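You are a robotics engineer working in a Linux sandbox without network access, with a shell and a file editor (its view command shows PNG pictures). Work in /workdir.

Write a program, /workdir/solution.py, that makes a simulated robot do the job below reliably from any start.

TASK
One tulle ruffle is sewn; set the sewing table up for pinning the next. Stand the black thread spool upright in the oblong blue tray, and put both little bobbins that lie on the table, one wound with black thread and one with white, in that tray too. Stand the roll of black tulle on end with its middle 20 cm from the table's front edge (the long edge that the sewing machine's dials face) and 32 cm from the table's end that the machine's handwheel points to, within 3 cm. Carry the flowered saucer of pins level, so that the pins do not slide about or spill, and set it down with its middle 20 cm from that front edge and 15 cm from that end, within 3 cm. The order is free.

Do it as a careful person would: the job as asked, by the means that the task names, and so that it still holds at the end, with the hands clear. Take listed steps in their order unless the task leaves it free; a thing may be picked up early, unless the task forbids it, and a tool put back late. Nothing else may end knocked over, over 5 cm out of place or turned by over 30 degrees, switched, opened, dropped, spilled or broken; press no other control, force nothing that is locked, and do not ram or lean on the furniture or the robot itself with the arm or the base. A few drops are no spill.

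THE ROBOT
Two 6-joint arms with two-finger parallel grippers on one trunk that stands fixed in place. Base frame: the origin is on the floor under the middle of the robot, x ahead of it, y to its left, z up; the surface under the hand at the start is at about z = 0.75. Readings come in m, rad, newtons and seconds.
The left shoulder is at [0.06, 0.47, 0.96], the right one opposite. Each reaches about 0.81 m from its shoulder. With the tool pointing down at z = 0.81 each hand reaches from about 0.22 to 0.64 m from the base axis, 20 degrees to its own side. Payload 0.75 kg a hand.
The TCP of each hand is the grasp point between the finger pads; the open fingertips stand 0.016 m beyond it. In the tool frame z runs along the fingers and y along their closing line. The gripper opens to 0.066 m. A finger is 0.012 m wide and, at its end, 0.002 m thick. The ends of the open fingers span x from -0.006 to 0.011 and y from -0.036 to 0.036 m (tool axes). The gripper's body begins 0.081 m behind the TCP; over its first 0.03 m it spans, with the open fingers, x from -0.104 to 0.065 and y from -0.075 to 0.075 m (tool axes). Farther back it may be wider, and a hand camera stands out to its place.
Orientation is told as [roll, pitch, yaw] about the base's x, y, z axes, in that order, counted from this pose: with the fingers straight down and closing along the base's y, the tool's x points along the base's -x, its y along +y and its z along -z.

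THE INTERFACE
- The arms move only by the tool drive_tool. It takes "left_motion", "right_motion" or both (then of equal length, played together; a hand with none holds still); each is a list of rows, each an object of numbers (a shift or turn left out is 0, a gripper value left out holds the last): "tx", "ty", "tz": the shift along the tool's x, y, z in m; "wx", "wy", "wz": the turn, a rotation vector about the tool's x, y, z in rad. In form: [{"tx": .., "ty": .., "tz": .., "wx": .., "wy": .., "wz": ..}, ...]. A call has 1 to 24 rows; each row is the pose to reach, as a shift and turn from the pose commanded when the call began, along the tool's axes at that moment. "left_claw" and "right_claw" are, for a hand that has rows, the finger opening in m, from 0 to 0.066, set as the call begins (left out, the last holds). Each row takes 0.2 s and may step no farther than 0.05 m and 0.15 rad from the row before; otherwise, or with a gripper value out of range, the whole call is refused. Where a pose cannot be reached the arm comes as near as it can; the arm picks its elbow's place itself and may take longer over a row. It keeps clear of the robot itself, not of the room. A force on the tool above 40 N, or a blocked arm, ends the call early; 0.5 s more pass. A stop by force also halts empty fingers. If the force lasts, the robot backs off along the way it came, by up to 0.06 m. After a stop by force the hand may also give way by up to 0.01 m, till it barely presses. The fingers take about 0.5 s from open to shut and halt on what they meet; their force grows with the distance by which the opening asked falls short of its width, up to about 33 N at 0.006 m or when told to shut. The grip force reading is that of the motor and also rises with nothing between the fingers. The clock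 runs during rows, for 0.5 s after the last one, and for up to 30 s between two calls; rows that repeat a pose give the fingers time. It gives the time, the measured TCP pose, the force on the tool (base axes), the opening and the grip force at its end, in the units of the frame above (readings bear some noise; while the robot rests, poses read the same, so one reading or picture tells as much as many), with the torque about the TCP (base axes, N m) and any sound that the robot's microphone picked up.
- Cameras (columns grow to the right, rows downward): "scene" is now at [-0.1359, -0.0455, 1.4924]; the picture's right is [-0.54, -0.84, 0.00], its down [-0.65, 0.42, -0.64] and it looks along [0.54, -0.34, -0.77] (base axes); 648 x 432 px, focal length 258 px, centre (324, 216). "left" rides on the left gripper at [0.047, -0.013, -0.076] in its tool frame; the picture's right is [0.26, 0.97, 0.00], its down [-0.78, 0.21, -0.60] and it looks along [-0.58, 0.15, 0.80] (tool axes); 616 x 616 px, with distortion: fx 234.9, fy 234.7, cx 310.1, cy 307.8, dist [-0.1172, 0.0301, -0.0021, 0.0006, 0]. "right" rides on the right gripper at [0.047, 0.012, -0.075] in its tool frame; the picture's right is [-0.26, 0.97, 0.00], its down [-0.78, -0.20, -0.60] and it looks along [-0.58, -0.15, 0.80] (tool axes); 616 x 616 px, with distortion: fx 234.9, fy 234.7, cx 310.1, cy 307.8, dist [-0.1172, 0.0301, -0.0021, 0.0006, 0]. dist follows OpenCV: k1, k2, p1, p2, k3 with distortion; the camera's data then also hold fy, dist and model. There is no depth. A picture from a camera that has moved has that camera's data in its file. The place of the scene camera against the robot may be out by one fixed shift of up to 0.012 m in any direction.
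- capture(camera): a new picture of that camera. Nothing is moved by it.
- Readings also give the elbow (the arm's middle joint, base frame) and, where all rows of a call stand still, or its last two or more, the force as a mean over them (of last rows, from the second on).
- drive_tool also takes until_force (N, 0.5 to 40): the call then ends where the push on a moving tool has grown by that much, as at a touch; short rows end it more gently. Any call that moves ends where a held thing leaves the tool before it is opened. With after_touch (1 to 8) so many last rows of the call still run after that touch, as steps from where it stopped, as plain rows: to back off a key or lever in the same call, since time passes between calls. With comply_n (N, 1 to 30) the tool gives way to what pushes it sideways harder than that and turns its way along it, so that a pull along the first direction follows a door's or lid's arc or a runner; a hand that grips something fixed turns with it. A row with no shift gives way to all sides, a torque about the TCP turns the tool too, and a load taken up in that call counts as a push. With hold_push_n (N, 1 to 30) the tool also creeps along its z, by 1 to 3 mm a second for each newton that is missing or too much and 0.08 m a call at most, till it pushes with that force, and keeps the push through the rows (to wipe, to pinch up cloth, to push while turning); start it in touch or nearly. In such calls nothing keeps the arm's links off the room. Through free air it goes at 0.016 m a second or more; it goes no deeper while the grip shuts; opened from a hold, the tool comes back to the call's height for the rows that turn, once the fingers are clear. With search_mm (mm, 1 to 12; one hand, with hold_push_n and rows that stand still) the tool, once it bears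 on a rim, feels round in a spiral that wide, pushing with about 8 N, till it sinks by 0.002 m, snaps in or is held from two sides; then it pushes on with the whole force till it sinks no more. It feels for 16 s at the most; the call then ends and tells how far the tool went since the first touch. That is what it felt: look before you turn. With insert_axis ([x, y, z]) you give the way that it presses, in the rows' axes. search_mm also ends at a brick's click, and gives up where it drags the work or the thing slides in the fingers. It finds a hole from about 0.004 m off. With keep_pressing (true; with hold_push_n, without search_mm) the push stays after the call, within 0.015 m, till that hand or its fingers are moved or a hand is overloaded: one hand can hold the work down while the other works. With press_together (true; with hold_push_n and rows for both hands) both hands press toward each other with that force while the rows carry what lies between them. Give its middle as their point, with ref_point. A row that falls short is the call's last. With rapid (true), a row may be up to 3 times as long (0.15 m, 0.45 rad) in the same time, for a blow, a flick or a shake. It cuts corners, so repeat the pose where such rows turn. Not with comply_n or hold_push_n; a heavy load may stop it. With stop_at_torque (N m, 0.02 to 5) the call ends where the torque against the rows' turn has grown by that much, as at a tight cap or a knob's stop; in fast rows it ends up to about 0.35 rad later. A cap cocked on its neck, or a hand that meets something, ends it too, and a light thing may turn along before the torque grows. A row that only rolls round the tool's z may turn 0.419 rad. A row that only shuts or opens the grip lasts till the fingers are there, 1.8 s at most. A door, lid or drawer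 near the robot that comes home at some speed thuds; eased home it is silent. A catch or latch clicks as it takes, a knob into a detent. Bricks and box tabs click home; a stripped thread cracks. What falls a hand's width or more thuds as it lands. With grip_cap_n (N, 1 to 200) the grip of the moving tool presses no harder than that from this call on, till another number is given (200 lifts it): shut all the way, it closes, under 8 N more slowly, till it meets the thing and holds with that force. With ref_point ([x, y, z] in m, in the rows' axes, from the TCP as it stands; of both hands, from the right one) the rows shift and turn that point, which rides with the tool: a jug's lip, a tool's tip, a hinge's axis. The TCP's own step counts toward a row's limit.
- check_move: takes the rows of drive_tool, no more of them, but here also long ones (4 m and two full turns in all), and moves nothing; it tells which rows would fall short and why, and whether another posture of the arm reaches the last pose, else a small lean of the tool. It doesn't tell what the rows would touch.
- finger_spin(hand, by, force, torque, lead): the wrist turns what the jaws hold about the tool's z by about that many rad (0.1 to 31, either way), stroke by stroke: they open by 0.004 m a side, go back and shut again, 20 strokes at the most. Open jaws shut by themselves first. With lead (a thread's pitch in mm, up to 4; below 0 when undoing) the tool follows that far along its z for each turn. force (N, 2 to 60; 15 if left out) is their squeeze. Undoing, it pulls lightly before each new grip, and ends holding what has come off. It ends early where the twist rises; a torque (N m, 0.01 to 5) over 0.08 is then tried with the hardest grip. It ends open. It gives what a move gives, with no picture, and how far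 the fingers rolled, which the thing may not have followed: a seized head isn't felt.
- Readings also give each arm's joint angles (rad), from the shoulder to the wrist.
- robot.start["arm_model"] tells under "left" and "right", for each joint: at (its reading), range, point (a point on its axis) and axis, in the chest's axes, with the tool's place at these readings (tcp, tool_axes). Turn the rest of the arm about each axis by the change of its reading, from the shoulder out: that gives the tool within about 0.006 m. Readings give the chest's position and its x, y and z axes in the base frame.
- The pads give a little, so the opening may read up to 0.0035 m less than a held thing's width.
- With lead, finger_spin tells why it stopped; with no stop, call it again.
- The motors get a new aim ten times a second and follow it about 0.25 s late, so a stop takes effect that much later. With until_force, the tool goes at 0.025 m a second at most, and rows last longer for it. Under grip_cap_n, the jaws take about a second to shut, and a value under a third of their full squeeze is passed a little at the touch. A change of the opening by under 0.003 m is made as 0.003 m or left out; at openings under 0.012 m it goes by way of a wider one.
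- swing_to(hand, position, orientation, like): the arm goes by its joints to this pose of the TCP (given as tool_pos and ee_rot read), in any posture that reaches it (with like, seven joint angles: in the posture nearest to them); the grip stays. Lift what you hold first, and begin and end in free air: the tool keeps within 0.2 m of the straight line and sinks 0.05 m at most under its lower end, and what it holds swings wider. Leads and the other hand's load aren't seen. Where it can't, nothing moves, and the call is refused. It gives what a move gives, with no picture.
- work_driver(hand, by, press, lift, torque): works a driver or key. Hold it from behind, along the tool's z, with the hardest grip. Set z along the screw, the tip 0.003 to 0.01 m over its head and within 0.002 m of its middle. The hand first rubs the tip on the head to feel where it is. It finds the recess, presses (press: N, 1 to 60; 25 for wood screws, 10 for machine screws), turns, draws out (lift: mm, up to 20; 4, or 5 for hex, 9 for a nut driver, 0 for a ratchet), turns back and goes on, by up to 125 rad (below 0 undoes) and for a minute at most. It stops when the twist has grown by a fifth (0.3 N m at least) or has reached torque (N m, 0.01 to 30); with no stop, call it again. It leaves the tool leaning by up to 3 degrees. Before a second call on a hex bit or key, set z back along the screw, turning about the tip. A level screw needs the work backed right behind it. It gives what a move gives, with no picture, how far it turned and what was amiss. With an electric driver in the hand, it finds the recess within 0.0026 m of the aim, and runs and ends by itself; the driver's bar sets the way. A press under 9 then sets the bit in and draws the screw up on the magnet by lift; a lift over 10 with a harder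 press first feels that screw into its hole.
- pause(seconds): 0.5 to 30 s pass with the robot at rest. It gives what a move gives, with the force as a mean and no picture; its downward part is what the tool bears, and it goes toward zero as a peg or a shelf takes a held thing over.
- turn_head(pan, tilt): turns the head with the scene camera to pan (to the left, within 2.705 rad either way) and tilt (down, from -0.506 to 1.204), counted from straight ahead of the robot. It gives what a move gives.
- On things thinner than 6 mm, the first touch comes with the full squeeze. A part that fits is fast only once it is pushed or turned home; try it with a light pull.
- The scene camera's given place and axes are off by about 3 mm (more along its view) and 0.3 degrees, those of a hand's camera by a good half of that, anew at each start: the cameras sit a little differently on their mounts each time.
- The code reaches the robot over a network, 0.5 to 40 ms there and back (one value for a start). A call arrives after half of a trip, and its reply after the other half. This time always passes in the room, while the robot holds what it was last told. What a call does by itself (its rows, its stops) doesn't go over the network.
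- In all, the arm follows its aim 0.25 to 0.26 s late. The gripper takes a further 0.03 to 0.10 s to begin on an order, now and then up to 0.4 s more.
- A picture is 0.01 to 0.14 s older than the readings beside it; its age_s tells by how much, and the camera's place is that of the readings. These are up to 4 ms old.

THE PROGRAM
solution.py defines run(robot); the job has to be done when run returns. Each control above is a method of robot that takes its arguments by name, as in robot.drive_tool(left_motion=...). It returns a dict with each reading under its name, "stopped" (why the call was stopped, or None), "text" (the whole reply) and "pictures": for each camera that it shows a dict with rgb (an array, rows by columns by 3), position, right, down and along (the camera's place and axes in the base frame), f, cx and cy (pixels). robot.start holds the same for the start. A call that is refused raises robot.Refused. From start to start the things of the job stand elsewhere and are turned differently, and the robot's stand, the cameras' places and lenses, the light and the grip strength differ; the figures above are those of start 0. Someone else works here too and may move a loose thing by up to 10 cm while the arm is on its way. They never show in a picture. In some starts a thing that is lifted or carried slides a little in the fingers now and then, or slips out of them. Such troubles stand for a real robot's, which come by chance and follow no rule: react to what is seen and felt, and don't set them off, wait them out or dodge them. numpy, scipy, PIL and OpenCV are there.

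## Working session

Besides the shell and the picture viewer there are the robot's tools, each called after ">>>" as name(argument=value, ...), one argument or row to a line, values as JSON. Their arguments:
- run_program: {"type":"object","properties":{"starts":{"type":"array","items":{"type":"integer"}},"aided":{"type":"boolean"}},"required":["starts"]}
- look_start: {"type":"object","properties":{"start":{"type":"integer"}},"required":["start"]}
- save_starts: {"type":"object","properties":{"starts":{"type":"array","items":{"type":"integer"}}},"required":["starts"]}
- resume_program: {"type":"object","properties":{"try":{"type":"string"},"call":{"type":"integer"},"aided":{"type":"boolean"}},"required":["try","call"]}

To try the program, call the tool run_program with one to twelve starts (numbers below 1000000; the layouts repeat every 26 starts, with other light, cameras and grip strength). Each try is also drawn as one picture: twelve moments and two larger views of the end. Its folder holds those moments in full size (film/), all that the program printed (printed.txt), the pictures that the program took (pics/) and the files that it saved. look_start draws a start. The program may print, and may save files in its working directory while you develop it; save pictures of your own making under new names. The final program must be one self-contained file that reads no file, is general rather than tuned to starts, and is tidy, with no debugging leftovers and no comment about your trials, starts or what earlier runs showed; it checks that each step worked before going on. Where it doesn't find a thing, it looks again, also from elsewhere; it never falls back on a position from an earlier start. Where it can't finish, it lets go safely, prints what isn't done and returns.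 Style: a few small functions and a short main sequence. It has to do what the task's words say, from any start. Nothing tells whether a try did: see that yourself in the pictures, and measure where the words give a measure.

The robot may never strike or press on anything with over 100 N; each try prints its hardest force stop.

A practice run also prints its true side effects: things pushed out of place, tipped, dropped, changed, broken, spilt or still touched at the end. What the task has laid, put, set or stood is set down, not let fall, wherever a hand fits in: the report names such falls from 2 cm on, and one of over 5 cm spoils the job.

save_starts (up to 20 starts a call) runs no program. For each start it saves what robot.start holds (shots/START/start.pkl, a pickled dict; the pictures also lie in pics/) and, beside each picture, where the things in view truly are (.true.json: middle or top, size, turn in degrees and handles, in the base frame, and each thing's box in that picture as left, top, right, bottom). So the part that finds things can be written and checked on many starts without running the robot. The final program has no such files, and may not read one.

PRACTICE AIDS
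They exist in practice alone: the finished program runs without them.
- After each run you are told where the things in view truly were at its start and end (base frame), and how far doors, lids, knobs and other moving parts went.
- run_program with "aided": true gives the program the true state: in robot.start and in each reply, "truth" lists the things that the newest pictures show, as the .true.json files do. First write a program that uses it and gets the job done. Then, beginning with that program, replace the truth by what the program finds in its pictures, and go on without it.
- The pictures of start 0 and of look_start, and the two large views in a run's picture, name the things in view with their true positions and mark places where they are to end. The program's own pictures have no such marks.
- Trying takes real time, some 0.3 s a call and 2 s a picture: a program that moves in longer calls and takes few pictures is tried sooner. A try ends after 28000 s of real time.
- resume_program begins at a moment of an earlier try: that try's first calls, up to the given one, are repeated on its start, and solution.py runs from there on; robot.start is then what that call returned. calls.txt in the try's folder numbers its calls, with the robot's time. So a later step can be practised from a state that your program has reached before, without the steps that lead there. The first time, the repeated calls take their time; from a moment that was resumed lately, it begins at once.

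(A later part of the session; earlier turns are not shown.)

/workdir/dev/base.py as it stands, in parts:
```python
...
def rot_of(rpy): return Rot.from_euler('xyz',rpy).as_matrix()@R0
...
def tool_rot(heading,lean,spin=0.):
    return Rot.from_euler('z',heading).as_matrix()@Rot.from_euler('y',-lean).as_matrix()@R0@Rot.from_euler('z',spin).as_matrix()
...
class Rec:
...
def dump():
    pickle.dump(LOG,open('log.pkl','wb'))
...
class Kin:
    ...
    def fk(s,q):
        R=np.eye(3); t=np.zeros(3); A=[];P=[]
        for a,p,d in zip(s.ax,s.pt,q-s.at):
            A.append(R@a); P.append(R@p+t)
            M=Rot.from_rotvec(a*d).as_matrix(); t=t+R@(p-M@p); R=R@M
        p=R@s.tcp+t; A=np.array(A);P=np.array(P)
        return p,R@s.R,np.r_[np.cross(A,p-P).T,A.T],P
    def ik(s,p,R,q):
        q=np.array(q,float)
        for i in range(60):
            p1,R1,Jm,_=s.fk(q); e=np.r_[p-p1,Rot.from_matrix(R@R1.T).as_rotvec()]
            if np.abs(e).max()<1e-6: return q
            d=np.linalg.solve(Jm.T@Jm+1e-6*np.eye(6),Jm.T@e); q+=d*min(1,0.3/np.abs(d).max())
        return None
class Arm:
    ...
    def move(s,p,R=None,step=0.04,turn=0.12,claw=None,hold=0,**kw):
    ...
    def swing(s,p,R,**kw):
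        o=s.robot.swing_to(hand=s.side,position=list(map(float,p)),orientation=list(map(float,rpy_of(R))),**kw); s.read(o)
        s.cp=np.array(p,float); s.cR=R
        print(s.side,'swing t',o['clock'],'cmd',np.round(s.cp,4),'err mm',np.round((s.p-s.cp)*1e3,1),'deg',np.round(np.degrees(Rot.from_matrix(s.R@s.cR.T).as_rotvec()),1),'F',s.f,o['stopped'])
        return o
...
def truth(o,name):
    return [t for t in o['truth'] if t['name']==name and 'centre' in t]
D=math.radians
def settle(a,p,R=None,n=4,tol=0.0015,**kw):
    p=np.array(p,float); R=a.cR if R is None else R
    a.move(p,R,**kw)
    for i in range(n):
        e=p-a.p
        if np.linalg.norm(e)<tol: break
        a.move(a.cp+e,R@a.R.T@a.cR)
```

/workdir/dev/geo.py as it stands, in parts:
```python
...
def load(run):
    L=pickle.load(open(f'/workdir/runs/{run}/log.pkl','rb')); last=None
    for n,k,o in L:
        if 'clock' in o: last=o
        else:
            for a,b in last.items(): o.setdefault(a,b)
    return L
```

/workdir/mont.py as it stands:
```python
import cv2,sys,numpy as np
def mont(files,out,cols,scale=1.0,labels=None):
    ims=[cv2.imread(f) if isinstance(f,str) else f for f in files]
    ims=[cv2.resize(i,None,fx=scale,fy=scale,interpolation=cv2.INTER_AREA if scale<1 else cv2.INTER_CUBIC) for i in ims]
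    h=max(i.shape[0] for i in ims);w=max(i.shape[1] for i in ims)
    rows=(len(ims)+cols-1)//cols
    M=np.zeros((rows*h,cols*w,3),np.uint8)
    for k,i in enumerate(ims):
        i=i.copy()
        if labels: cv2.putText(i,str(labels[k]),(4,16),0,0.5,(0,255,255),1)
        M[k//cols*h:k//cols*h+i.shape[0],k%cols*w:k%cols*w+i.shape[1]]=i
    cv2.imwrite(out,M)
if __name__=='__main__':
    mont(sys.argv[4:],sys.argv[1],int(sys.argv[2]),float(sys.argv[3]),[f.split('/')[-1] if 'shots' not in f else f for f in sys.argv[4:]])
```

```bash
cd /workdir; cat > dev/e5.py <<'E'
PITCH=38
def run(robot):
    print([k for k in robot.start])
    if 'arm_model' not in robot.start: robot.start['arm_model']=pickle.load(open('/workdir/shots/0/start.pkl','rb'))['arm_model']
    robot=Rec(robot)
    try: main(robot)
    finally: dump()
def main(robot):
    global VERB
    L=Arm(robot,'left');Rr=Arm(robot,'right')
    Rr.swing([0.5,-0.42,0.98],tool_rot(D(20),D(25),D(30)))
    robot.turn_head(pan=-0.4,tilt=0.8)
    def tr(cam='right'):
        o=robot.capture(camera=cam)
        print('   >>',[(t['centre'],t['tilt'],t['foot_top_z']) for t in truth(o,'flowered saucer')],'tcp',Rr.p,'pitch',np.round(np.degrees(np.arcsin(-Rr.R[2,2])),1),Rr.w,Rr.f); return o
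    c=np.array(truth(tr('scene'),'flowered saucer')[0]['centre'])
    hd=D(45); R=tool_rot(hd,D(90-PITCH),D(90)); u=np.array([np.cos(hd),np.sin(hd),0])
    rim=np.r_[c[:2],0.776]-u*0.073
    VERB=False
    Rr.move(rim-R[:,2]*0.08+[0,0,0.04],R,claw=0.024)
    c=np.array(truth(tr(),'flowered saucer')[0]['centre']);rim=np.r_[c[:2],0.776]-u*0.073
    settle(Rr,rim-R[:,2]*0.04,R); tr()
    for s in (-0.02,-0.008,0.002):
        off=Rr.cp-Rr.p
        Rr.move(rim+R[:,2]*s+off,step=0.005); tr()
    Rr.move(Rr.cp,claw=0.0,hold=7,grip_cap_n=10); tr()
    Rr.move(Rr.cp,claw=0.0,hold=5,grip_cap_n=200); tr()
    for i in range(5):
        Rr.move(Rr.cp+[0,0,0.012],step=0.003); tr()
    tr('scene')
    g=np.array([0.42,-0.42,Rr.cp[2]]); hd=D(75); u=np.array([np.cos(hd),np.sin(hd),0]); R2=Rot.from_euler('z',D(30)).as_matrix()@Rr.cR
    p0=Rr.cp.copy(); p1=g-u*0.071; Ra=Rr.cR
    for t in (0.33,0.66,1):
        Rr.move(p0+(p1-p0)*t,Rot.from_euler('z',D(30)*t).as_matrix()@Ra,step=0.01); tr()
    tr('scene')
    for i in range(7):
        Rr.move(Rr.cp-[0,0,0.008],step=0.003); tr()
    Rr.move(Rr.cp,claw=0.02,hold=5); tr()
    Rr.move(Rr.cp-Rr.cR[:,2]*0.06,step=0.005); tr()
    Rr.move(Rr.cp+[0,0,0.12]); tr()
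E
cat dev/base.py dev/e5.py > solution.py
```

```text
(no output)
```

>>> resume_program(
  try="007_start0",
  call=53,
  aided=true,
)

```text
start 0: the program ran to its end; ended at 115 s after 59 calls; force stops 0; side effects: none; picture: runs/008_start0/film.png
truly, at the start (base frame, m): thread spool middle [0.33, 0.141, 0.777], turned -8.0 degrees; bobbin tray top [0.439, -0.02, 0.752], turned 34.0 degrees; wound bobbin middle [0.418, -0.25, 0.756], turned -112.0 degrees; wound bobbin middle [0.253, -0.046, 0.756], turned -179.0 degrees; tulle roll middle [0.615, -0.394, 0.83], turned -14.0 degrees; sewing table front strip top [0.36, 0.248, 0.75], turned -90.0 degrees; flowered saucer middle [0.759, -0.386, 0.764], turned -89.0 degrees; bobbin tray middle [0.439, -0.02, 0.758], turned 34.0 degrees; thread spool middle [0.41, 0.198, 0.777], turned -90.0 degrees; gathered tulle ruffle middle [0.643, -0.08, 0.78], its own corners [[0.597, -0.168, 0.751], [0.604, 0.008, 0.786], [0.604, 0.018, 0.812], [0.596, -0.14, 0.816]], 44% lying open
truly, at the end (base frame, m): thread spool middle [0.33, 0.141, 0.777], turned -8.0 degrees; bobbin tray top [0.439, -0.02, 0.752], turned 34.0 degrees; wound bobbin middle [0.418, -0.25, 0.756], turned -112.0 degrees; wound bobbin middle [0.253, -0.046, 0.756], turned -179.0 degrees; tulle roll middle [0.459, -0.158, 0.83], turned -15.0 degrees; sewing table front strip top [0.36, 0.248, 0.75], turned -90.0 degrees; flowered saucer middle [0.412, -0.421, 0.764], turned -55.0 degrees; bobbin tray middle [0.439, -0.02, 0.758], turned 34.0 degrees; thread spool middle [0.41, 0.198, 0.777], turned -90.0 degrees; gathered tulle ruffle middle [0.643, -0.08, 0.78], its own corners [[0.597, -0.168, 0.751], [0.604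, 0.008, 0.786], [0.604, 0.018, 0.812], [0.596, -0.14, 0.816]], 44% lying open
truly, parts that move: stitch length dial turns from 0 (shut) to 180 (open) degrees: 60 at the start, 60 to 60 on the way, 60 at the end; stitch pattern dial turns from 0 (shut) to 180 (open) degrees: 0 at the start, 0 to 0 on the way, 0 at the end; bobbin winder slides from 0 (shut) to 8 (open) mm: 0 at the start, 0 to 0 on the way, 0 at the end; power switch turns from -14 (shut) to 14 (open) degrees: 14 at the start, 14 to 14 on the way, 14 at the end; winder shaft turns from 0 (shut) to 360 (open) degrees: -0 at the start, -0 to -0 on the way, -0 at the end; starch spray trigger turns from 0 (shut) to 22 (open) degrees: -0 at the start, -0 to -0 on the way, -0 at the end; speed slider slides from 22 (shut) to 44 (open) mm: 22 at the start, 22 to 22 on the way, 22 at the end; reverse lever slides from 0 (shut) to 12 (open) mm: -0 at the start, -0 to -0 on the way, -0 at the end
8.1   2.    8.8]
   >> [([0.758, -0.383, 0.768], 6, [0.743, 0.793])] tcp [ 0.7115 -0.4358  0.7773] pitch 37.2 0.0031 [-15.4   1.3   6.9]
   >> [([0.758, -0.384, 0.767], 5, [0.744, 0.79])] tcp [ 0.7109 -0.4361  0.7764] pitch 37.6 0.0034 [12.3 -1.6 -4.6]
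   >> [([0.755, -0.383, 0.767], 5, [0.744, 0.789])] tcp [ 0.7082 -0.4359  0.7779] pitch 38.2 0.0034 [20.8 -2.7 -9.9]
   >> [([0.753, -0.383, 0.768], 7, [0.744, 0.793])] tcp [ 0.7071 -0.4357  0.7859] pitch 38.6 0.0025 [ 23.7  -3.5 -11.8]
   >> [([0.751, -0.383, 0.773], 10, [0.742, 0.803])] tcp [ 0.7058 -0.4357  0.7931] pitch 39.0 0.0025 [ 23.5  -4.1 -13.4]
   >> [([0.751, -0.384, 0.781], 10, [0.75, 0.812])] tcp [ 0.7055 -0.4359  0.8027] pitch 39.4 0.0025 [ 12.7  -1.9 -11.7]
   >> [([0.751, -0.384, 0.781], 10, [0.75, 0.813])] tcp [ 0.7055 -0.4359  0.8027] pitch 39.4 0.0025 [ 12.7  -1.9 -11.7]
   >> [([0.642, -0.391, 0.796], 10, [0.766, 0.826])] tcp [ 0.6065 -0.4505  0.8153] pitch 38.5 0.0025 [ 18.2  -3.1 -12.1]
   >> [([0.53, -0.403, 0.807], 9, [0.779, 0.835])] tcp [ 0.5039 -0.4675  0.8249] pitch 37.7 0.0025 [ 14.3  -2.3 -11.1]
   >> [([0.414, -0.419, 0.816], 8, [0.79, 0.843])] tcp [ 0.3994 -0.4867  0.8321] pitch 36.9 0.0025 [ 11.1  -4.4 -12.4]
   >> [([0.414, -0.419, 0.816], 8, [0.79, 0.843])] tcp [ 0.3994 -0.4867  0.8321] pitch 36.9 0.0025 [ 11.1  -4.4 -12.4]
   >> [([0.414, -0.42, 0.816], 9, [0.789, 0.843])] tcp [ 0.3995 -0.4877  0.8319] pitch 36.9 0.0025 [ 3.2 -1.8  0.2]
   >> [([0.415, -0.421, 0.811], 10, [0.784, 0.838])] tcp [ 0.4003 -0.4884  0.8266] pitch 37.0 0.0025 [ 0.  -0.3  5.3]
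   >> [([0.415, -0.42, 0.804], 10, [0.777, 0.831])] tcp [ 0.4002 -0.4881  0.8196] pitch 37.0 0.0025 [-0.1 -0.5  4.5]
   >> [([0.414, -0.42, 0.794], 10, [0.768, 0.821])] tcp [ 0.399  -0.4873  0.8101] pitch 37.0 0.0025 [-2.1  1.5  5.6]
   >> [([0.413, -0.419, 0.787], 10, [0.76, 0.814])] tcp [ 0.3983 -0.487   0.8022] pitch 37.0 0.0025 [-3.   1.8  5.9]
   >> [([0.412, -0.418, 0.779], 9, [0.752, 0.806])] tcp [ 0.3973 -0.4863  0.7944] pitch 36.9 0.0025 [-6.6  3.7  5.7]
   >> [([0.411, -0.418, 0.771], 9, [0.744, 0.798])] tcp [ 0.3964 -0.4858  0.7862] pitch 36.8 0.0025 [-8.   5.1  6.6]
   >> [([0.413, -0.421, 0.766], 3, [0.746, 0.785])] tcp [ 0.3976 -0.487   0.7861] pitch 36.9 0.0198 [-7.3  4.7  6.6]
   >> [([0.412, -0.421, 0.764], 0, [0.75, 0.778])] tcp [ 0.3825 -0.5293  0.8104] pitch 36.3 0.0195 [ -1.    2.7 -10. ]
   >> [([0.412, -0.421, 0.764], 0, [0.75, 0.778])] tcp [ 0.3844 -0.532   0.9302] pitch 36.3 0.0195 [ 0.   1.6 -7.9]
```

```bash
cd /workdir; head -12 runs/008_start0/printed.txt | cut -c1-420; f=($(ls runs/008_start0/pics/*_right.png)); echo ${f[@]##*/}; python3 mont.py v/a.png 3 0.8 ${f[-25]} ${f[-24]} ${f[-21]} ${f[-19]} ${f[-14]} ${f[-11]}
```

```text
['stopped', 'text', 'clock', 'left_tool_pos', 'left_ee_rot', 'left_wrist_force', 'left_ft_torque', 'left_gripper_width', 'left_finger_force', 'left_joint angles', 'left_elbow', 'right_tool_pos', 'right_ee_rot', 'right_wrist_force', 'right_ft_torque', 'right_gripper_width', 'right_finger_force', 'right_joint angles', 'right_elbow', "right joints allow a turn about the tool's z of", 'chest position', 'chest axes', 'hea
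right swing t 67.6 cmd [ 0.5  -0.42  0.98] err mm [ -0.5   1.5 -16.3] deg [-0.6  2.6  0.3] F [17.   1.2  0.6] None
   >> [([0.759, -0.386, 0.764], 0, [0.75, 0.778])] tcp [ 0.4995 -0.4185  0.9637] pitch 67.6 0.066 [17.   1.2  0.6]
   >> [([0.759, -0.386, 0.764], 0, [0.75, 0.778])] tcp [ 0.6596 -0.4808  0.8568] pitch 39.3 0.0242 [-17.1   5.7   3.3]
   >> [([0.759, -0.386, 0.764], 0, [0.75, 0.778])] tcp [ 0.6838 -0.4585  0.7962] pitch 37.9 0.0242 [ 1.7  0.2 -2.5]
   >> [([0.759, -0.386, 0.764], 0, [0.75, 0.778])] tcp [ 0.6971 -0.4525  0.8005] pitch 37.5 0.0242 [-19.4   2.1   6.2]
   >> [([0.759, -0.386, 0.764], 0, [0.75, 0.778])] tcp [ 0.7024 -0.4423  0.7807] pitch 37.8 0.0242 [-19.8   2.3   7.7]
   >> [([0.759, -0.386, 0.764], 0, [0.75, 0.778])] tcp [ 0.7096 -0.4363  0.7757] pitch 37.6 0.0242 [-21.1   0.8   7.7]
   >> [([0.758, -0.383, 0.768], 6, [0.743, 0.792])] tcp [ 0.7113 -0.4359  0.7772] pitch 37.2 0.0031 [-18.1   2.    8.8]
   >> [([0.758, -0.383, 0.768], 6, [0.743, 0.793])] tcp [ 0.7115 -0.4358  0.7773] pitch 37.2 0.0031 [-15.4   1.3   6.9]
   >> [([0.758, -0.384, 0.767], 5, [0.744, 0.79])] tcp [ 0.7109 -0.4361  0.7764] pitch 37.6 0.0034 [12.3 -1.6 -4.6]
   >> [([0.755, -0.383, 0.767], 5, [0.744, 0.789])] tcp [ 0.7082 -0.4359  0.7779] pitch 38.2 0.0034 [20.8 -2.7 -9.9]
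071_right.png 078_right.png 080_right.png 082_right.png 084_right.png 087_right.png 089_right.png 091_right.png 093_right.png 096_right.png 098_right.png 100_right.png 103_right.png 106_right.png 108_right.png 111_right.png 113_right.png 115_right.png 117_right.png 120_right.png 122_right.png 124_right.png 126_right.png 129_right.png 131_right.png
```

View /workdir/v/a.png

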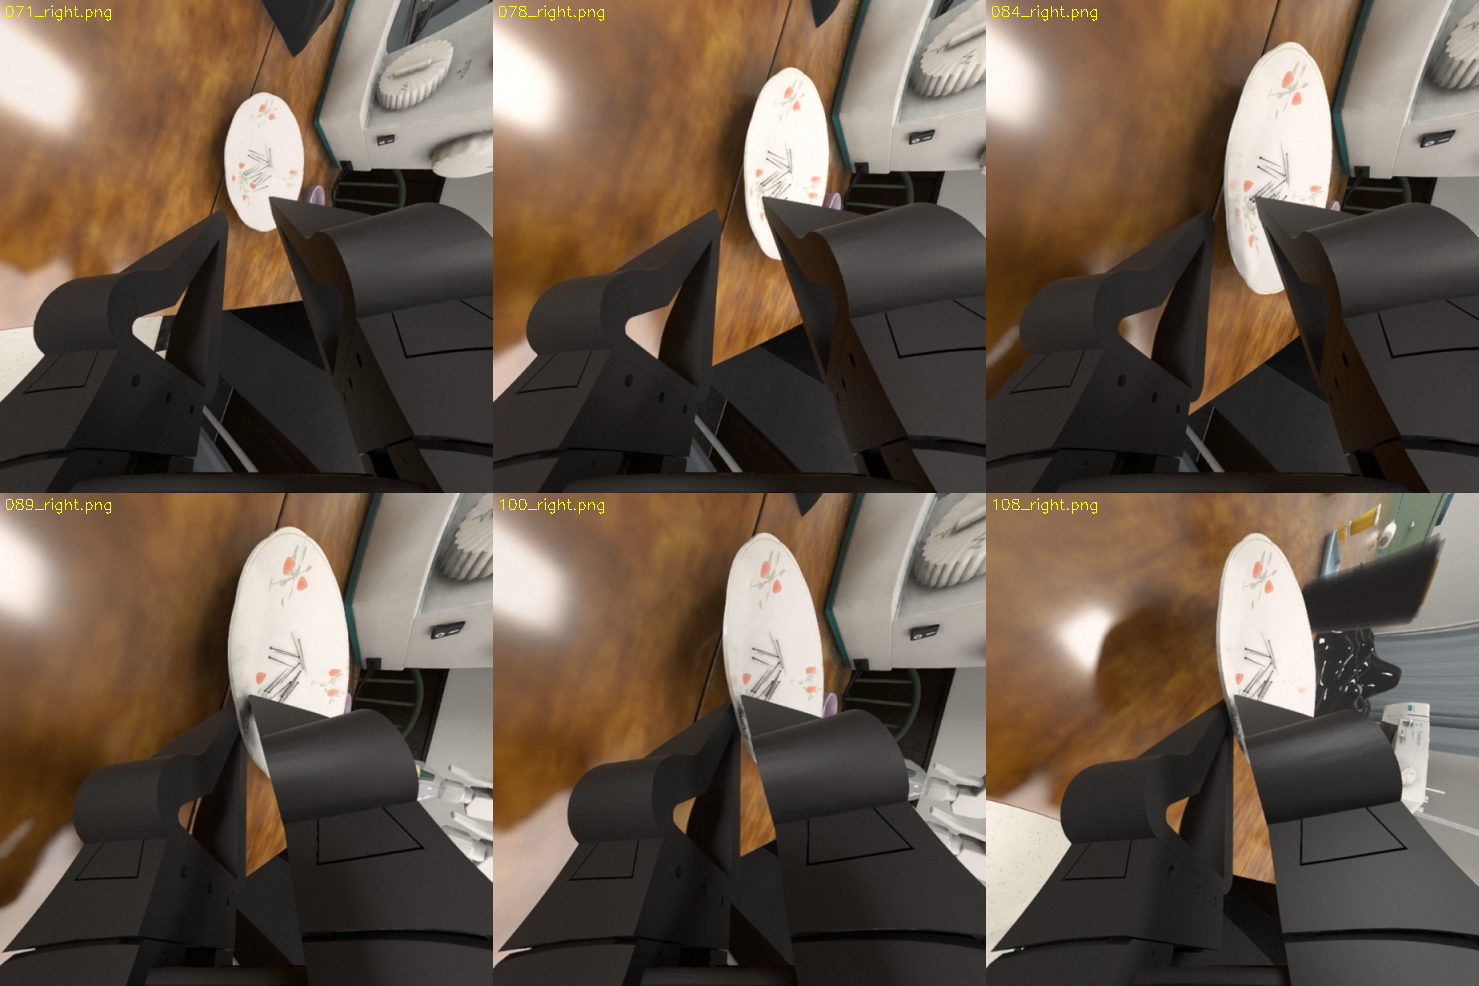

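```bash
cd /workdir; cat > dev/e6.py <<'E'
VERB=False
def run(robot):
    robot=Rec(robot)
    try: main(robot)
    finally: dump()
def main(robot):
    rng=np.random.default_rng(int(abs(robot.start['right_tool_pos'][1])*1e4))
    L=Arm(robot,'left');Rr=Arm(robot,'right')
    L.move([0.3,0.45,1.0],tool_rot(0,0)); 
    for a,poses in ((Rr,[([0.30,-0.45,0.9],0,0,0),([0.33,-0.3,0.86],30,0,0),([0.33,-0.1,0.86],50,5,0),([0.3,0.05,0.86],65,15,0),([0.3,-0.1,1.0],50,10,0),([0.56,-0.4,1.0],10,12,0),([0.68,-0.44,0.99],45,55,90),([0.5,-0.5,0.99],60,55,90),([0.36,-0.5,0.86],75,58,90),([0.36,-0.5,1.0],0,0,0)]),
                    (L,[([0.30,0.3,0.9],-30,0,0),([0.33,0.15,0.87],-50,0,0),([0.3,0.0,0.87],-60,5,0),([0.3,-0.07,0.87],-65,20,0),([0.28,0.0,0.89],-170,15,0)])):
        for p,h,l,s in poses:
            R=tool_rot(D(h),D(l),D(s))
            if a.move(p,R) is None: continue
            q0=a.K.ik(a.cp,a.cR,a.q[J]); qc=q0.copy()
            for i in range(14):
                qc=q0+rng.uniform(-1,1,6)*[0.025,0.05,0.04,0.04,0.05,0.04]
                p1,R1=a.K.fk(qc)[:2]
                a.move(p1,R1,step=0.008,turn=0.03,hold=1)
E
cat dev/base.py dev/e6.py > solution.py
```

```text
(no output)
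```

>>> run_program(
  starts=[3,16],
)

```text
start 3: the program ran to its end; ended at 344 s after 226 calls; force stops 0; side effects: none; picture: runs/009_start3/film.png
truly, at the start (base frame, m): thread spool middle [0.434, 0.188, 0.777], turned 101.0 degrees; bobbin tray top [0.286, 0.224, 0.752], turned -159.0 degrees; wound bobbin middle [0.26, 0.023, 0.756], turned 123.0 degrees; wound bobbin middle [0.372, -0.044, 0.756], turned 61.0 degrees; tulle roll middle [0.531, -0.204, 0.83], turned 143.0 degrees; sewing table front strip top [0.31, 0.398, 0.75], turned -90.0 degrees; flowered saucer middle [0.707, -0.242, 0.764], turned 125.0 degrees; bobbin tray middle [0.286, 0.224, 0.758], turned -159.0 degrees; gathered tulle ruffle middle [0.593, 0.07, 0.78], its own corners [[0.547, -0.018, 0.751], [0.554, 0.158, 0.786], [0.554, 0.168, 0.812], [0.546, 0.01, 0.816]], 44% lying open; thread spool middle [0.36, 0.348, 0.777], turned -90.0 degrees
truly, at the end (base frame, m): thread spool middle [0.434, 0.188, 0.777], turned 101.0 degrees; bobbin tray top [0.286, 0.224, 0.752], turned -159.0 degrees; wound bobbin middle [0.26, 0.023, 0.756], turned 123.0 degrees; wound bobbin middle [0.372, -0.044, 0.756], turned 61.0 degrees; tulle roll middle [0.531, -0.204, 0.83], turned 143.0 degrees; sewing table front strip top [0.31, 0.398, 0.75], turned -90.0 degrees; flowered saucer middle [0.707, -0.242, 0.764], turned 125.0 degrees; bobbin tray middle [0.286, 0.224, 0.758], turned -159.0 degrees; gathered tulle ruffle middle [0.593, 0.07, 0.78], its own corners [[0.547, -0.018, 0.751], [0.554, 0.158, 0.786], [0.554, 0.168, 0.812], [0.546, 0.01, 0.816]], 44% lying open; thread spool middle [0.36, 0.348, 0.777], turned -90.0 degrees; sewing machine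 plug middle [0.5, -0.415, 0.668], turned 0.0 degrees
truly, parts that move: starch spray trigger turns from 0 (shut) to 22 (open) degrees: -0 at the start, -0 to -0 on the way, -0 at the end; starch spray trigger turns from 0 (shut) to 22 (open) degrees: -0 at the start, -0 to -0 on the way, -0 at the end; power switch turns from -14 (shut) to 14 (open) degrees: 14 at the start, 14 to 14 on the way, 14 at the end; starch spray trigger turns from 0 (shut) to 22 (open) degrees: -0 at the start, -0 to -0 on the way, -0 at the end

start 16: the program ran to its end; ended at 341 s after 226 calls; force stops 0; side effects: none; picture: runs/009_start16/film.png
truly, at the start (base frame, m): thread spool middle [0.339, 0.185, 0.777], turned 56.0 degrees; bobbin tray top [0.339, 0.084, 0.752], turned -93.0 degrees; wound bobbin middle [0.226, 0.08, 0.756], turned 5.0 degrees; wound bobbin middle [0.304, -0.006, 0.756], turned 176.0 degrees; tulle roll middle [0.53, -0.294, 0.83], turned 30.0 degrees; sewing table front strip top [0.26, 0.348, 0.75], turned -90.0 degrees; flowered saucer middle [0.731, -0.228, 0.764], turned -90.0 degrees; bobbin tray middle [0.339, 0.084, 0.758], turned -93.0 degrees; gathered tulle ruffle middle [0.543, 0.02, 0.78], its own corners [[0.497, -0.068, 0.751], [0.504, 0.108, 0.786], [0.504, 0.118, 0.812], [0.496, -0.04, 0.816]], 44% lying open; thread spool middle [0.31, 0.298, 0.777], turned -90.0 degrees; stitch length dial middle [0.773, -0.081, 0.971], turned to 60.0 degrees (shut 0.0, open 180.0); stitch pattern dial middle [0.772, -0.084, 0.873], turned to 0.0 degrees (shut 0.0, open 180.0); power switch middle [0.808, -0.154, 0.861], turned to 14.0 degrees (shut -14.0, open 14.0); reverse lever middle [0.776, 0.111, 0.976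], slid to -0.0 (shut 0.0, open 0.012); speed slider middle [0.78, 0.055, 0.959], slid to 0.022 (shut 0.022, open 0.044); handwheel middle [0.852, -0.165, 0.964], turned to -0.0 degrees (shut 0.0, open 360.0)
truly, at the end (base frame, m): thread spool middle [0.339, 0.185, 0.777], turned 56.0 degrees; bobbin tray top [0.339, 0.084, 0.752], turned -93.0 degrees; wound bobbin middle [0.226, 0.08, 0.756], turned 5.0 degrees; wound bobbin middle [0.304, -0.006, 0.756], turned 176.0 degrees; tulle roll middle [0.53, -0.294, 0.83], turned 30.0 degrees; sewing table front strip top [0.26, 0.348, 0.75], turned -90.0 degrees; flowered saucer middle [0.731, -0.228, 0.764], turned -90.0 degrees; bobbin tray middle [0.339, 0.084, 0.758], turned -93.0 degrees; gathered tulle ruffle middle [0.543, 0.02, 0.78], its own corners [[0.497, -0.068, 0.751], [0.504, 0.108, 0.786], [0.504, 0.118, 0.812], [0.496, -0.04, 0.816]], 44% lying open; thread spool middle [0.31, 0.298, 0.777], turned -90.0 degrees; sewing machine plug middle [0.45, -0.465, 0.668], turned 0.0 degrees
truly, parts that move: stitch length dial turns from 0 (shut) to 180 (open) degrees: 60 at the start, 60 to 60 on the way, 60 at the end; stitch pattern dial turns from 0 (shut) to 180 (open) degrees: 0 at the start, 0 to 0 on the way, 0 at the end; power switch turns from -14 (shut) to 14 (open) degrees: 14 at the start, 14 to 14 on the way, 14 at the end; reverse lever slides from 0 (shut) to 12 (open) mm: -0 at the start, -0 to -0 on the way, -0 at the end; speed slider slides from 22 (shut) to 44 (open) mm: 22 at the start, 22 to 22 on the way, 22 at the end; handwheel turns from 0 (shut) to 360 (open) degrees: -0 at the start, -0 to -0 on the way, -0 at the end; starch spray trigger turns from 0 (shut) to 22 (open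) degrees: -0 at the start, -0 to -0 on the way, -0 at the end; starch spray trigger turns from 0 (shut) to 22 (open) degrees: -0 at the start, -0 to -0 on the way, -0 at the end
```

```bash
cd /workdir; cat > dev/a6.py <<'E'
import sys; sys.path[:0]=['/workdir','/workdir/dev']
from geo import *; from kin import *; from base import rot_of
np.set_printoptions(precision=1,suppress=True,linewidth=180)
rows=[]
for ri,run in enumerate(('009_start3','009_start16')):
  L=load(run); st=L[0][2]
  for side in ('right','left'):
    K=Kin(st,side); cp=np.array(st[side+'_tool_pos']); cR=rot_of(st[side+'_ee_rot']); qp=np.array(st[side+'_joint angles'])[J]; g=0
    for n,k,o in L:
        if n=='drive_tool' and side+'_motion' in k:
            r=k[side+'_motion'][-1]; cp=cp+cR@[r['tx'],r['ty'],r['tz']]; cR=cR@Rot.from_rotvec([r['wx'],r['wy'],r['wz']]).as_matrix()
            q=K.ik(np.array(o[side+'_tool_pos']),rot_of(o[side+'_ee_rot']),np.array(o[side+'_joint angles'])[J]); qn=K.ik(cp,cR,q)
            small=len(k[side+'_motion'])>1 and k[side+'_motion'][-1]==k[side+'_motion'][-2]
            if not small: g+=1
            p,R,Jm,P=K.fk(q); com=p-R[:,2]*0.11
            arm=-np.cross(Jm[3:].T,com-P)[:,2]
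            if small: rows.append(dict(run=ri,side=side,g=g,dq=q-qp,e=qn-q,q=q,arm=arm,P=P))
            qp=q
pickle.dump(rows,open('dev/fric.pkl','wb'))
for ri in (0,1):
 for side in ('right','left'):
  for g in sorted({r['g'] for r in rows if r['side']==side}):
    S=[r for r in rows if r['run']==ri and r['side']==side and r['g']==g]; e=np.array([r['e'] for r in S])*1e3; dq=np.array([r['dq'] for r in S])*1e3
    if ri==1 and g%2: continue
    s=f'{ri}{side[0]}{g:2d} arm {S[0]["arm"][1]:.2f} {S[0]["arm"][2]:.2f} {S[0]["arm"][3]:5.2f} {S[0]["arm"][4]:5.2f}'
    for j in range(6):
        a=e[dq[:,j]>6,j]; b=e[dq[:,j]<-6,j]
        s+=f' | {np.mean(a) if len(a) else 0:4.0f}~{np.std(a) if len(a) else 0:1.0f} {np.mean(b) if len(b) else 0:4.0f}~{np.std(b) if len(b) else 0:1.0f}'
    print(s)
E
python3 dev/a6.py
```

```text
0r 1 arm 0.24 0.26  0.00  0.01 |    6~2   -1~3 |   12~2  -12~1 |    7~1  -11~0 |  -10~2  -15~2 |    6~2   -1~2 |   15~4    8~4
0r 2 arm 0.32 0.24  0.00  0.00 |    4~2   -3~2 |   14~1  -15~3 |    6~1  -10~2 |   -4~4   -4~3 |    7~1   -3~2 |    3~3   -0~4
0r 3 arm 0.45 0.28 -0.00  0.01 |    2~2   -3~1 |   10~1  -25~2 |   10~0   -7~2 |    8~3    3~2 |    4~4   -7~2 |    1~5   -5~4
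0r 4 arm 0.55 0.30  0.00  0.02 |    2~1   -4~1 |    7~2  -36~3 |    6~2   -3~3 |   13~3    6~2 |   -2~3   -5~4 |   -1~3   -8~1
0r 5 arm 0.42 0.31  0.00  0.02 |   -0~1   -5~1 |   10~3  -21~2 |    5~3  -13~3 |    7~2    6~2 |    6~2   -5~2 |   -2~4   -8~3
0r 6 arm 0.48 0.32 -0.00  0.02 |    6~1    1~1 |    7~2  -28~0 |    5~2  -12~3 |   -8~2  -14~1 |    4~2   -7~3 |    5~3    1~2
0r 7 arm 0.55 0.33 -0.06  0.01 |    6~1   -2~1 |    3~1  -38~1 |    1~3  -12~2 |   -8~4  -18~1 |   -2~3  -10~4 |    5~3    3~3
0r 8 arm 0.40 0.27 -0.07 -0.03 |    6~1    0~0 |    5~0  -30~1 |    0~1  -16~2 |  -11~2  -15~1 |   -2~2  -10~2 |    8~2    6~1
0r 9 arm 0.30 0.14 -0.04 -0.06 |    0~1   -8~1 |    0~1  -31~1 |    3~3  -10~1 |  -13~3  -16~3 |   -3~2  -13~1 |   12~3    7~3
0r10 arm 0.30 0.28 -0.00 -0.01 |   10~1    5~1 |    9~1  -18~1 |    3~3  -13~1 |  -11~2  -18~1 |    5~2   -3~3 |   13~3    8~4
0l 2 arm 0.29 0.25 -0.00 -0.00 |    5~2    1~2 |   16~2  -15~3 |    4~2  -10~2 |  -12~2  -16~3 |    5~2   -3~3 |   11~2    7~3
0l 3 arm 0.41 0.26  0.00  0.00 |    2~1   -3~2 |   16~1  -22~0 |    6~2   -8~2 |   -2~3   -7~1 |    3~1   -6~6 |    3~3   -3~3
0l 4 arm 0.51 0.29  0.00  0.01 |    3~0   -4~1 |   12~1  -31~2 |    9~5   -5~2 |    1~2   -0~1 |    1~2   -6~4 |    3~2   -7~2
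0l 5 arm 0.55 0.32  0.00  0.03 |    4~1   -3~1 |   11~1  -34~2 |    8~2   -3~4 |    5~2   -0~4 |   -1~4   -8~2 |    1~3   -8~4
0l 6 arm 0.53 0.29 -0.02 -0.01 |    2~1   -3~1 |   11~1  -36~2 |   14~3   -1~3 |    4~2   -1~3 |    0~3   -5~3 |    0~2   -6~1
1r 2 arm 0.32 0.24  0.00  0.00 |    4~1   -2~1 |   17~1  -17~2 |    5~2   -7~2 |    4~2   -2~2 |    6~1   -3~4 |    5~1   -1~2
1r 4 arm 0.54 0.31 -0.00  0.02 |    1~0   -4~1 |    6~1  -38~1 |    7~4   -6~5 |   19~3   15~2 |    2~3   -6~4 |   -2~4   -9~3
1r 6 arm 0.48 0.32  0.00  0.02 |    5~1   -0~2 |    9~2  -33~1 |    9~3   -4~1 |   -5~2  -12~2 |    2~4   -7~1 |    6~3    3~4
1r 8 arm 0.40 0.27 -0.07 -0.03 |    4~1   -1~2 |    4~2  -33~1 |    7~2   -7~2 |   -8~2  -13~1 |   -4~2  -12~2 |    4~2    4~2
1r10 arm 0.30 0.29 -0.00  0.00 |   10~1    5~1 |   12~1  -19~2 |    4~1  -10~2 |  -10~1  -15~2 |    6~4    1~3 |   13~2    7~2
1l 2 arm 0.29 0.25 -0.00 -0.00 |    3~2   -2~1 |   16~2  -10~1 |    3~3  -10~2 |   -4~3  -13~1 |    8~2   -2~1 |    8~3    6~4
1l 4 arm 0.51 0.29  0.00  0.00 |    3~1   -2~1 |   12~1  -27~1 |    4~1   -4~4 |    6~2    2~2 |    3~3   -5~4 |    1~1   -5~3
1l 6 arm 0.52 0.28 -0.02 -0.01 |    2~1   -2~1 |   12~3    0~0 |    8~1   -3~4 |    7~2    1~2 |    2~2   -6~2 |    1~3   -6~3
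```

```bash
cd /workdir
cat > dev/vis.py <<'E'
import math
import cv2
import numpy as np
from scipy.optimize import least_squares, minimize
from scipy.spatial.transform import Rotation

TABLE_Z = 0.75
UP = np.array([0.0, 0.0, 1.0])


def unit(v):
    return v / np.linalg.norm(v, axis=-1, keepdims=True)


def around(count):
    angles = np.arange(count) * 2 * np.pi / count
    return np.c_[np.cos(angles), np.sin(angles)]


class View:
    """One picture with its camera."""

    def __init__(self, picture):
        self.rgb = picture["rgb"].astype(np.float32)
        self.pos = np.array(picture["position"], float)
        axes = np.c_[picture["right"], picture["down"], picture["along"]]
        self.rot = Rotation.from_matrix(axes).as_matrix()
        self.focal = np.array([picture["f"], picture.get("fy", picture["f"])])
        self.centre = np.array([picture["cx"], picture["cy"]])
        self.dist = np.array(picture.get("dist", np.zeros(5)), float)

    def bend(self, xy):
        k1, k2, p1, p2, k3 = self.dist
        x, y = xy[..., 0], xy[..., 1]
        r2 = x * x + y * y
        gain = 1 + r2 * (k1 + r2 * (k2 + r2 * k3))
        return np.stack([x * gain + 2 * p1 * x * y + p2 * (r2 + 2 * x * x),
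                         y * gain + p1 * (r2 + 2 * y * y) + 2 * p2 * x * y], -1)

    def pixels(self, points):
        local = (points - self.pos) @ self.rot
        xy = np.clip(local[..., :2] / np.maximum(local[..., 2:], 1e-6), -3, 3)
        return self.bend(xy) * self.focal + self.centre

    def colours(self, points):
        """Colours at an array of points of the room; NaN outside the picture."""
        uv = self.pixels(points).astype(np.float32)
        return cv2.remap(self.rgb, uv, None, cv2.INTER_LINEAR, borderValue=(np.nan,) * 3)

    def onto(self, points, z):
        """Slide points along their lines of sight to height z."""
        rays = points - self.pos
        return self.pos + rays * (z - self.pos[2]) / rays[..., 2:]


def plane(low, high, z, step):
    x, y = np.meshgrid(np.arange(low[0], high[0], step), np.arange(low[1], high[1], step), indexing="ij")
    return np.stack([x, y, np.full_like(x, z)], -1)


def warmth(rgb):
    return (rgb[..., 0] - rgb[..., 2]) / (rgb.sum(-1) + 30)


def neighbours(image, radius, count=12):
    """For each pixel, the values on a circle round it (first axis)."""
    pad = int(radius) + 2
    wide = np.pad(image, [(pad, pad), (pad, pad)] + [(0, 0)] * (image.ndim - 2), mode="edge")
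    rows, cols = image.shape[:2]
    return np.stack([wide[i:i + rows, j:j + cols] for i, j in np.rint(around(count) * radius).astype(int) + pad])


def peaks(score, grid, least, spacing, most=12):
    score = np.nan_to_num(score).astype(np.float32)
    top = (score >= cv2.dilate(score, np.ones((spacing, spacing), np.uint8))) & (score > least)
    order = np.argsort(-score[top])[:most]
    return list(zip(grid[top][order], score[top][order]))


def flange_spots(view, low, high, z, radius):
    """Places that look like a pale disc with a dark hole in its middle."""
    grid = plane(low, high, z, radius / 8)
    rgb = cv2.GaussianBlur(view.colours(grid), (0, 0), 0.8)
    pale = rgb.min(-1)
    ring = np.sort(neighbours(pale, 5), 0)
    level = ring[6] + 10
    hole = (ring[0] - pale) / level
    tint = np.abs(neighbours(warmth(rgb), 5).mean(0))
    return peaks(hole * (tint < 0.13) * (level > 45), grid, 0.1, 7)


def circle_points(centre, normal, radius, flat):
    u = unit(np.cross([0.0, 1.0, 0.01], normal))
    return centre + (flat @ np.array([u, np.cross(normal, u)])) * radius


def fit_circle(view, edge, centre, normal, radius, sway):
    """The circle of known radius that the lines of sight to the edge points graze.

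    The normal may sway about that much (rad) from the one given.
    Returns centre, normal and each point's miss in pixels."""
    rays = unit(edge - view.pos)
    u = unit(np.cross([0.0, 1.0, 0.01], normal))
    v = np.cross(normal, u)

    def misses(x):
        n = unit(normal + x[3] * u + x[4] * v)
        hits = view.pos + rays * ((x[:3] - view.pos) @ n / (rays @ n))[:, None]
        out = unit(hits - x[:3])
        across = unit(np.cross(rays, np.cross(n, out)))
        return np.sum((hits - x[:3] - out * radius) * across, 1) / np.linalg.norm(hits - view.pos, axis=1) * view.focal[0] * np.sign(np.sum(out * across, 1))

    x = least_squares(lambda x: np.r_[misses(x), x[3:] / sway * 0.3], np.r_[centre, 0, 0], loss="cauchy", f_scale=0.4,
                      x_scale=[0.001, 0.001, 0.001, 0.03, 0.03], max_nfev=30).x
    return x[:3], unit(normal + x[3] * u + x[4] * v), misses(x)


def first_edges(view, centre, normal, radius, start, stop, count=36):
    """Going out from a pale face, the first clear change of colour on each spoke."""
    radii = np.linspace(start, stop, 60) * radius
    spokes = np.stack([circle_points(centre, normal, r, around(count)) for r in radii], 1)
    rgb = view.colours(spokes)
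    face = np.median(rgb[:, :4], 1, keepdims=True)
    change = np.nan_to_num(np.linalg.norm(rgb - face, axis=2) / np.linalg.norm(face, axis=2))
    slope = np.gradient(cv2.GaussianBlur(change, (0, 1), 2.0), axis=1)
    points = []
    for spoke, c, s in zip(spokes, change, slope):
        i = int(np.argmax(c > max(0.1, 0.35 * c.max())))
        if i == 0:
            continue
        while i < 58 and s[i + 1] > s[i]:
            i += 1
        while i > 1 and s[i - 1] > s[i]:
            i -= 1
        span = np.flatnonzero((np.abs(np.arange(60) - i) < 8) & (s > 0.7 * s[i]))
        if s[i] > 0 and i < 57:
            points.append(np.average(spoke[span], 0, s[span] - 0.7 * s[i]))
    return np.array(points).reshape(-1, 3)


SMALL = {"bobbin": (0.0102, 0.012), "spool": (0.0135, 0.055)}


def measure_flange(view, spot, radius):
    """Centre of the disc round a spot, were its radius as given; None if there is no clean disc."""
    centre, normal = spot, UP
    for start, stop in ((0.55, 2.0), (0.6, 1.4)):
        edge = first_edges(view, centre, normal, radius, start, stop)
        if len(edge) < 20:
            return None
        if stop > 1.5:
            centre = view.pos + (centre - view.pos) * radius / np.median(np.linalg.norm(edge - spot, axis=1))
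        centre, normal, miss = fit_circle(view, edge, centre, UP, radius, 0.1)
    size = radius / np.linalg.norm(centre - view.pos) * view.focal[0]
    good = np.sum(np.abs(miss) < 0.35 + 0.025 * size) / 36
    off = np.linalg.norm(view.onto(spot, centre[2]) - centre) / radius
    return centre, normal, good, off


def find_small(view, low, high):
    found = []
    for kind, (radius, height) in SMALL.items():
        for spot, score in flange_spots(view, low, high, TABLE_Z + height, radius):
            m = measure_flange(view, spot, radius)
            if m is None:
                continue
            centre, normal, good, off = m
            ratio = (view.pos[2] - centre[2]) / (view.pos[2] - spot[2])
            found.append(dict(kind=kind, top=centre, spot=spot, score=score, good=good, off=off, ratio=ratio, normal=normal))
    return found
E
cat > dev/data.py <<'E'
import sys,json,glob,pickle; sys.path[:0]=['/workdir','/workdir/dev']
from geo import load
import numpy as np
def items(cams,runs=('004_start0','006_start2','006_start19','006_start25','006_start37'),shots=range(40)):
    for s in shots:
        d=pickle.load(open(f'/workdir/shots/{s}/start.pkl','rb'))
        T={}
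        for cn in ('left','right','scene'):
            for t in json.load(open(f'/workdir/shots/{s}/pics/000_{cn}.true.json'))['things']: T[(t['name'],tuple(t.get('centre',t.get('top',[]))))]=t
        for cn in cams: yield f's{s}{cn[0]}',d['pictures'][cn],list(T.values()),d,cn
    for r in runs:
        for i,(n,k,o) in enumerate(load(r)):
            if n=='capture' and k['camera'] in cams: yield f'{r}:{i}',o['pictures'][k['camera']],o.get('truth'),o,k['camera']
def tops(T,name): return [np.array([*t['centre'][:2],t['foot_top_z'][1]]) for t in T if t['name']==name and 'foot_top_z' in t]
E
cat > dev/t1.py <<'E'
from data import *; from vis import *; import time
np.set_printoptions(precision=2,suppress=True,linewidth=180)
R=[]; t0=time.time(); n=0
for name,pic,T,o,cn in items(sys.argv[1].split(',')):
    v=View(pic); F=find_small(v,(0.15,-0.4),(0.6,0.42)); n+=1
    G=[('bobbin',p) for p in tops(T,'wound bobbin')]+[('spool',p) for p in tops(T,'thread spool')]
    for f in F:
        a=[(np.degrees(np.arccos(unit(p-v.pos)@unit(f['spot']-v.pos))),k,p) for k,p in G]; a.sort(key=lambda x:x[0])
        f.update(name=name,ang=a[0][0],true=a[0][1],range=np.linalg.norm(f['top']-v.pos)/np.linalg.norm(a[0][2]-v.pos),uv=v.pixels(f['spot']),dist=np.linalg.norm(f['spot']-v.pos)); R.append(f)
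print(n,(time.time()-t0)/n)
pickle.dump(R,open('dev/t1.pkl','wb'))
for lab,S in (('true',[f for f in R if f['ang']<7 and f['true']==f['kind']]),('otherkind',[f for f in R if f['ang']<7 and f['true']!=f['kind']]),('false',[f for f in R if f['ang']>=7])):
    print(lab,len(S))
    if S:
      for k in ('score','good','off','ratio','range'): print('   ',k,np.percentile([f[k] for f in S],[0,2,10,50,90,98,100]))
E
cd /workdir; python3 dev/t1.py left,right 2>&1 | tail -22
```

```text
198 0.6387532624331388
true 443
    score [0.1  0.11 0.15 0.5  0.65 0.7  0.74]
    good [0.31 0.41 0.61 1.   1.   1.   1.  ]
    off [0.   0.01 0.03 0.06 0.28 0.54 0.67]
    ratio [0.61 0.87 0.93 0.99 1.33 1.54 1.93]
    range [0.64 0.87 0.95 0.98 1.29 1.5  2.11]
otherkind 321
    score [0.1  0.11 0.13 0.29 0.65 0.72 0.74]
    good [0.17 0.34 0.53 1.   1.   1.   1.  ]
    off [0.   0.01 0.02 0.06 0.34 0.64 0.93]
    ratio [0.25 0.55 0.6  1.03 1.55 1.76 2.06]
    range [0.28 0.66 0.72 0.99 1.34 1.6  2.09]
false 718
    score [0.1  0.1  0.1  0.13 0.22 0.35 0.51]
    good [0.17 0.28 0.39 0.61 0.78 0.89 1.  ]
    off [ 0.01  0.03  0.09  0.26  0.56  0.72 11.64]
    ratio [0.11 0.53 0.73 1.1  1.51 1.76 3.44]
    range [0.18 0.43 0.69 1.12 1.74 2.2  3.48]
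```

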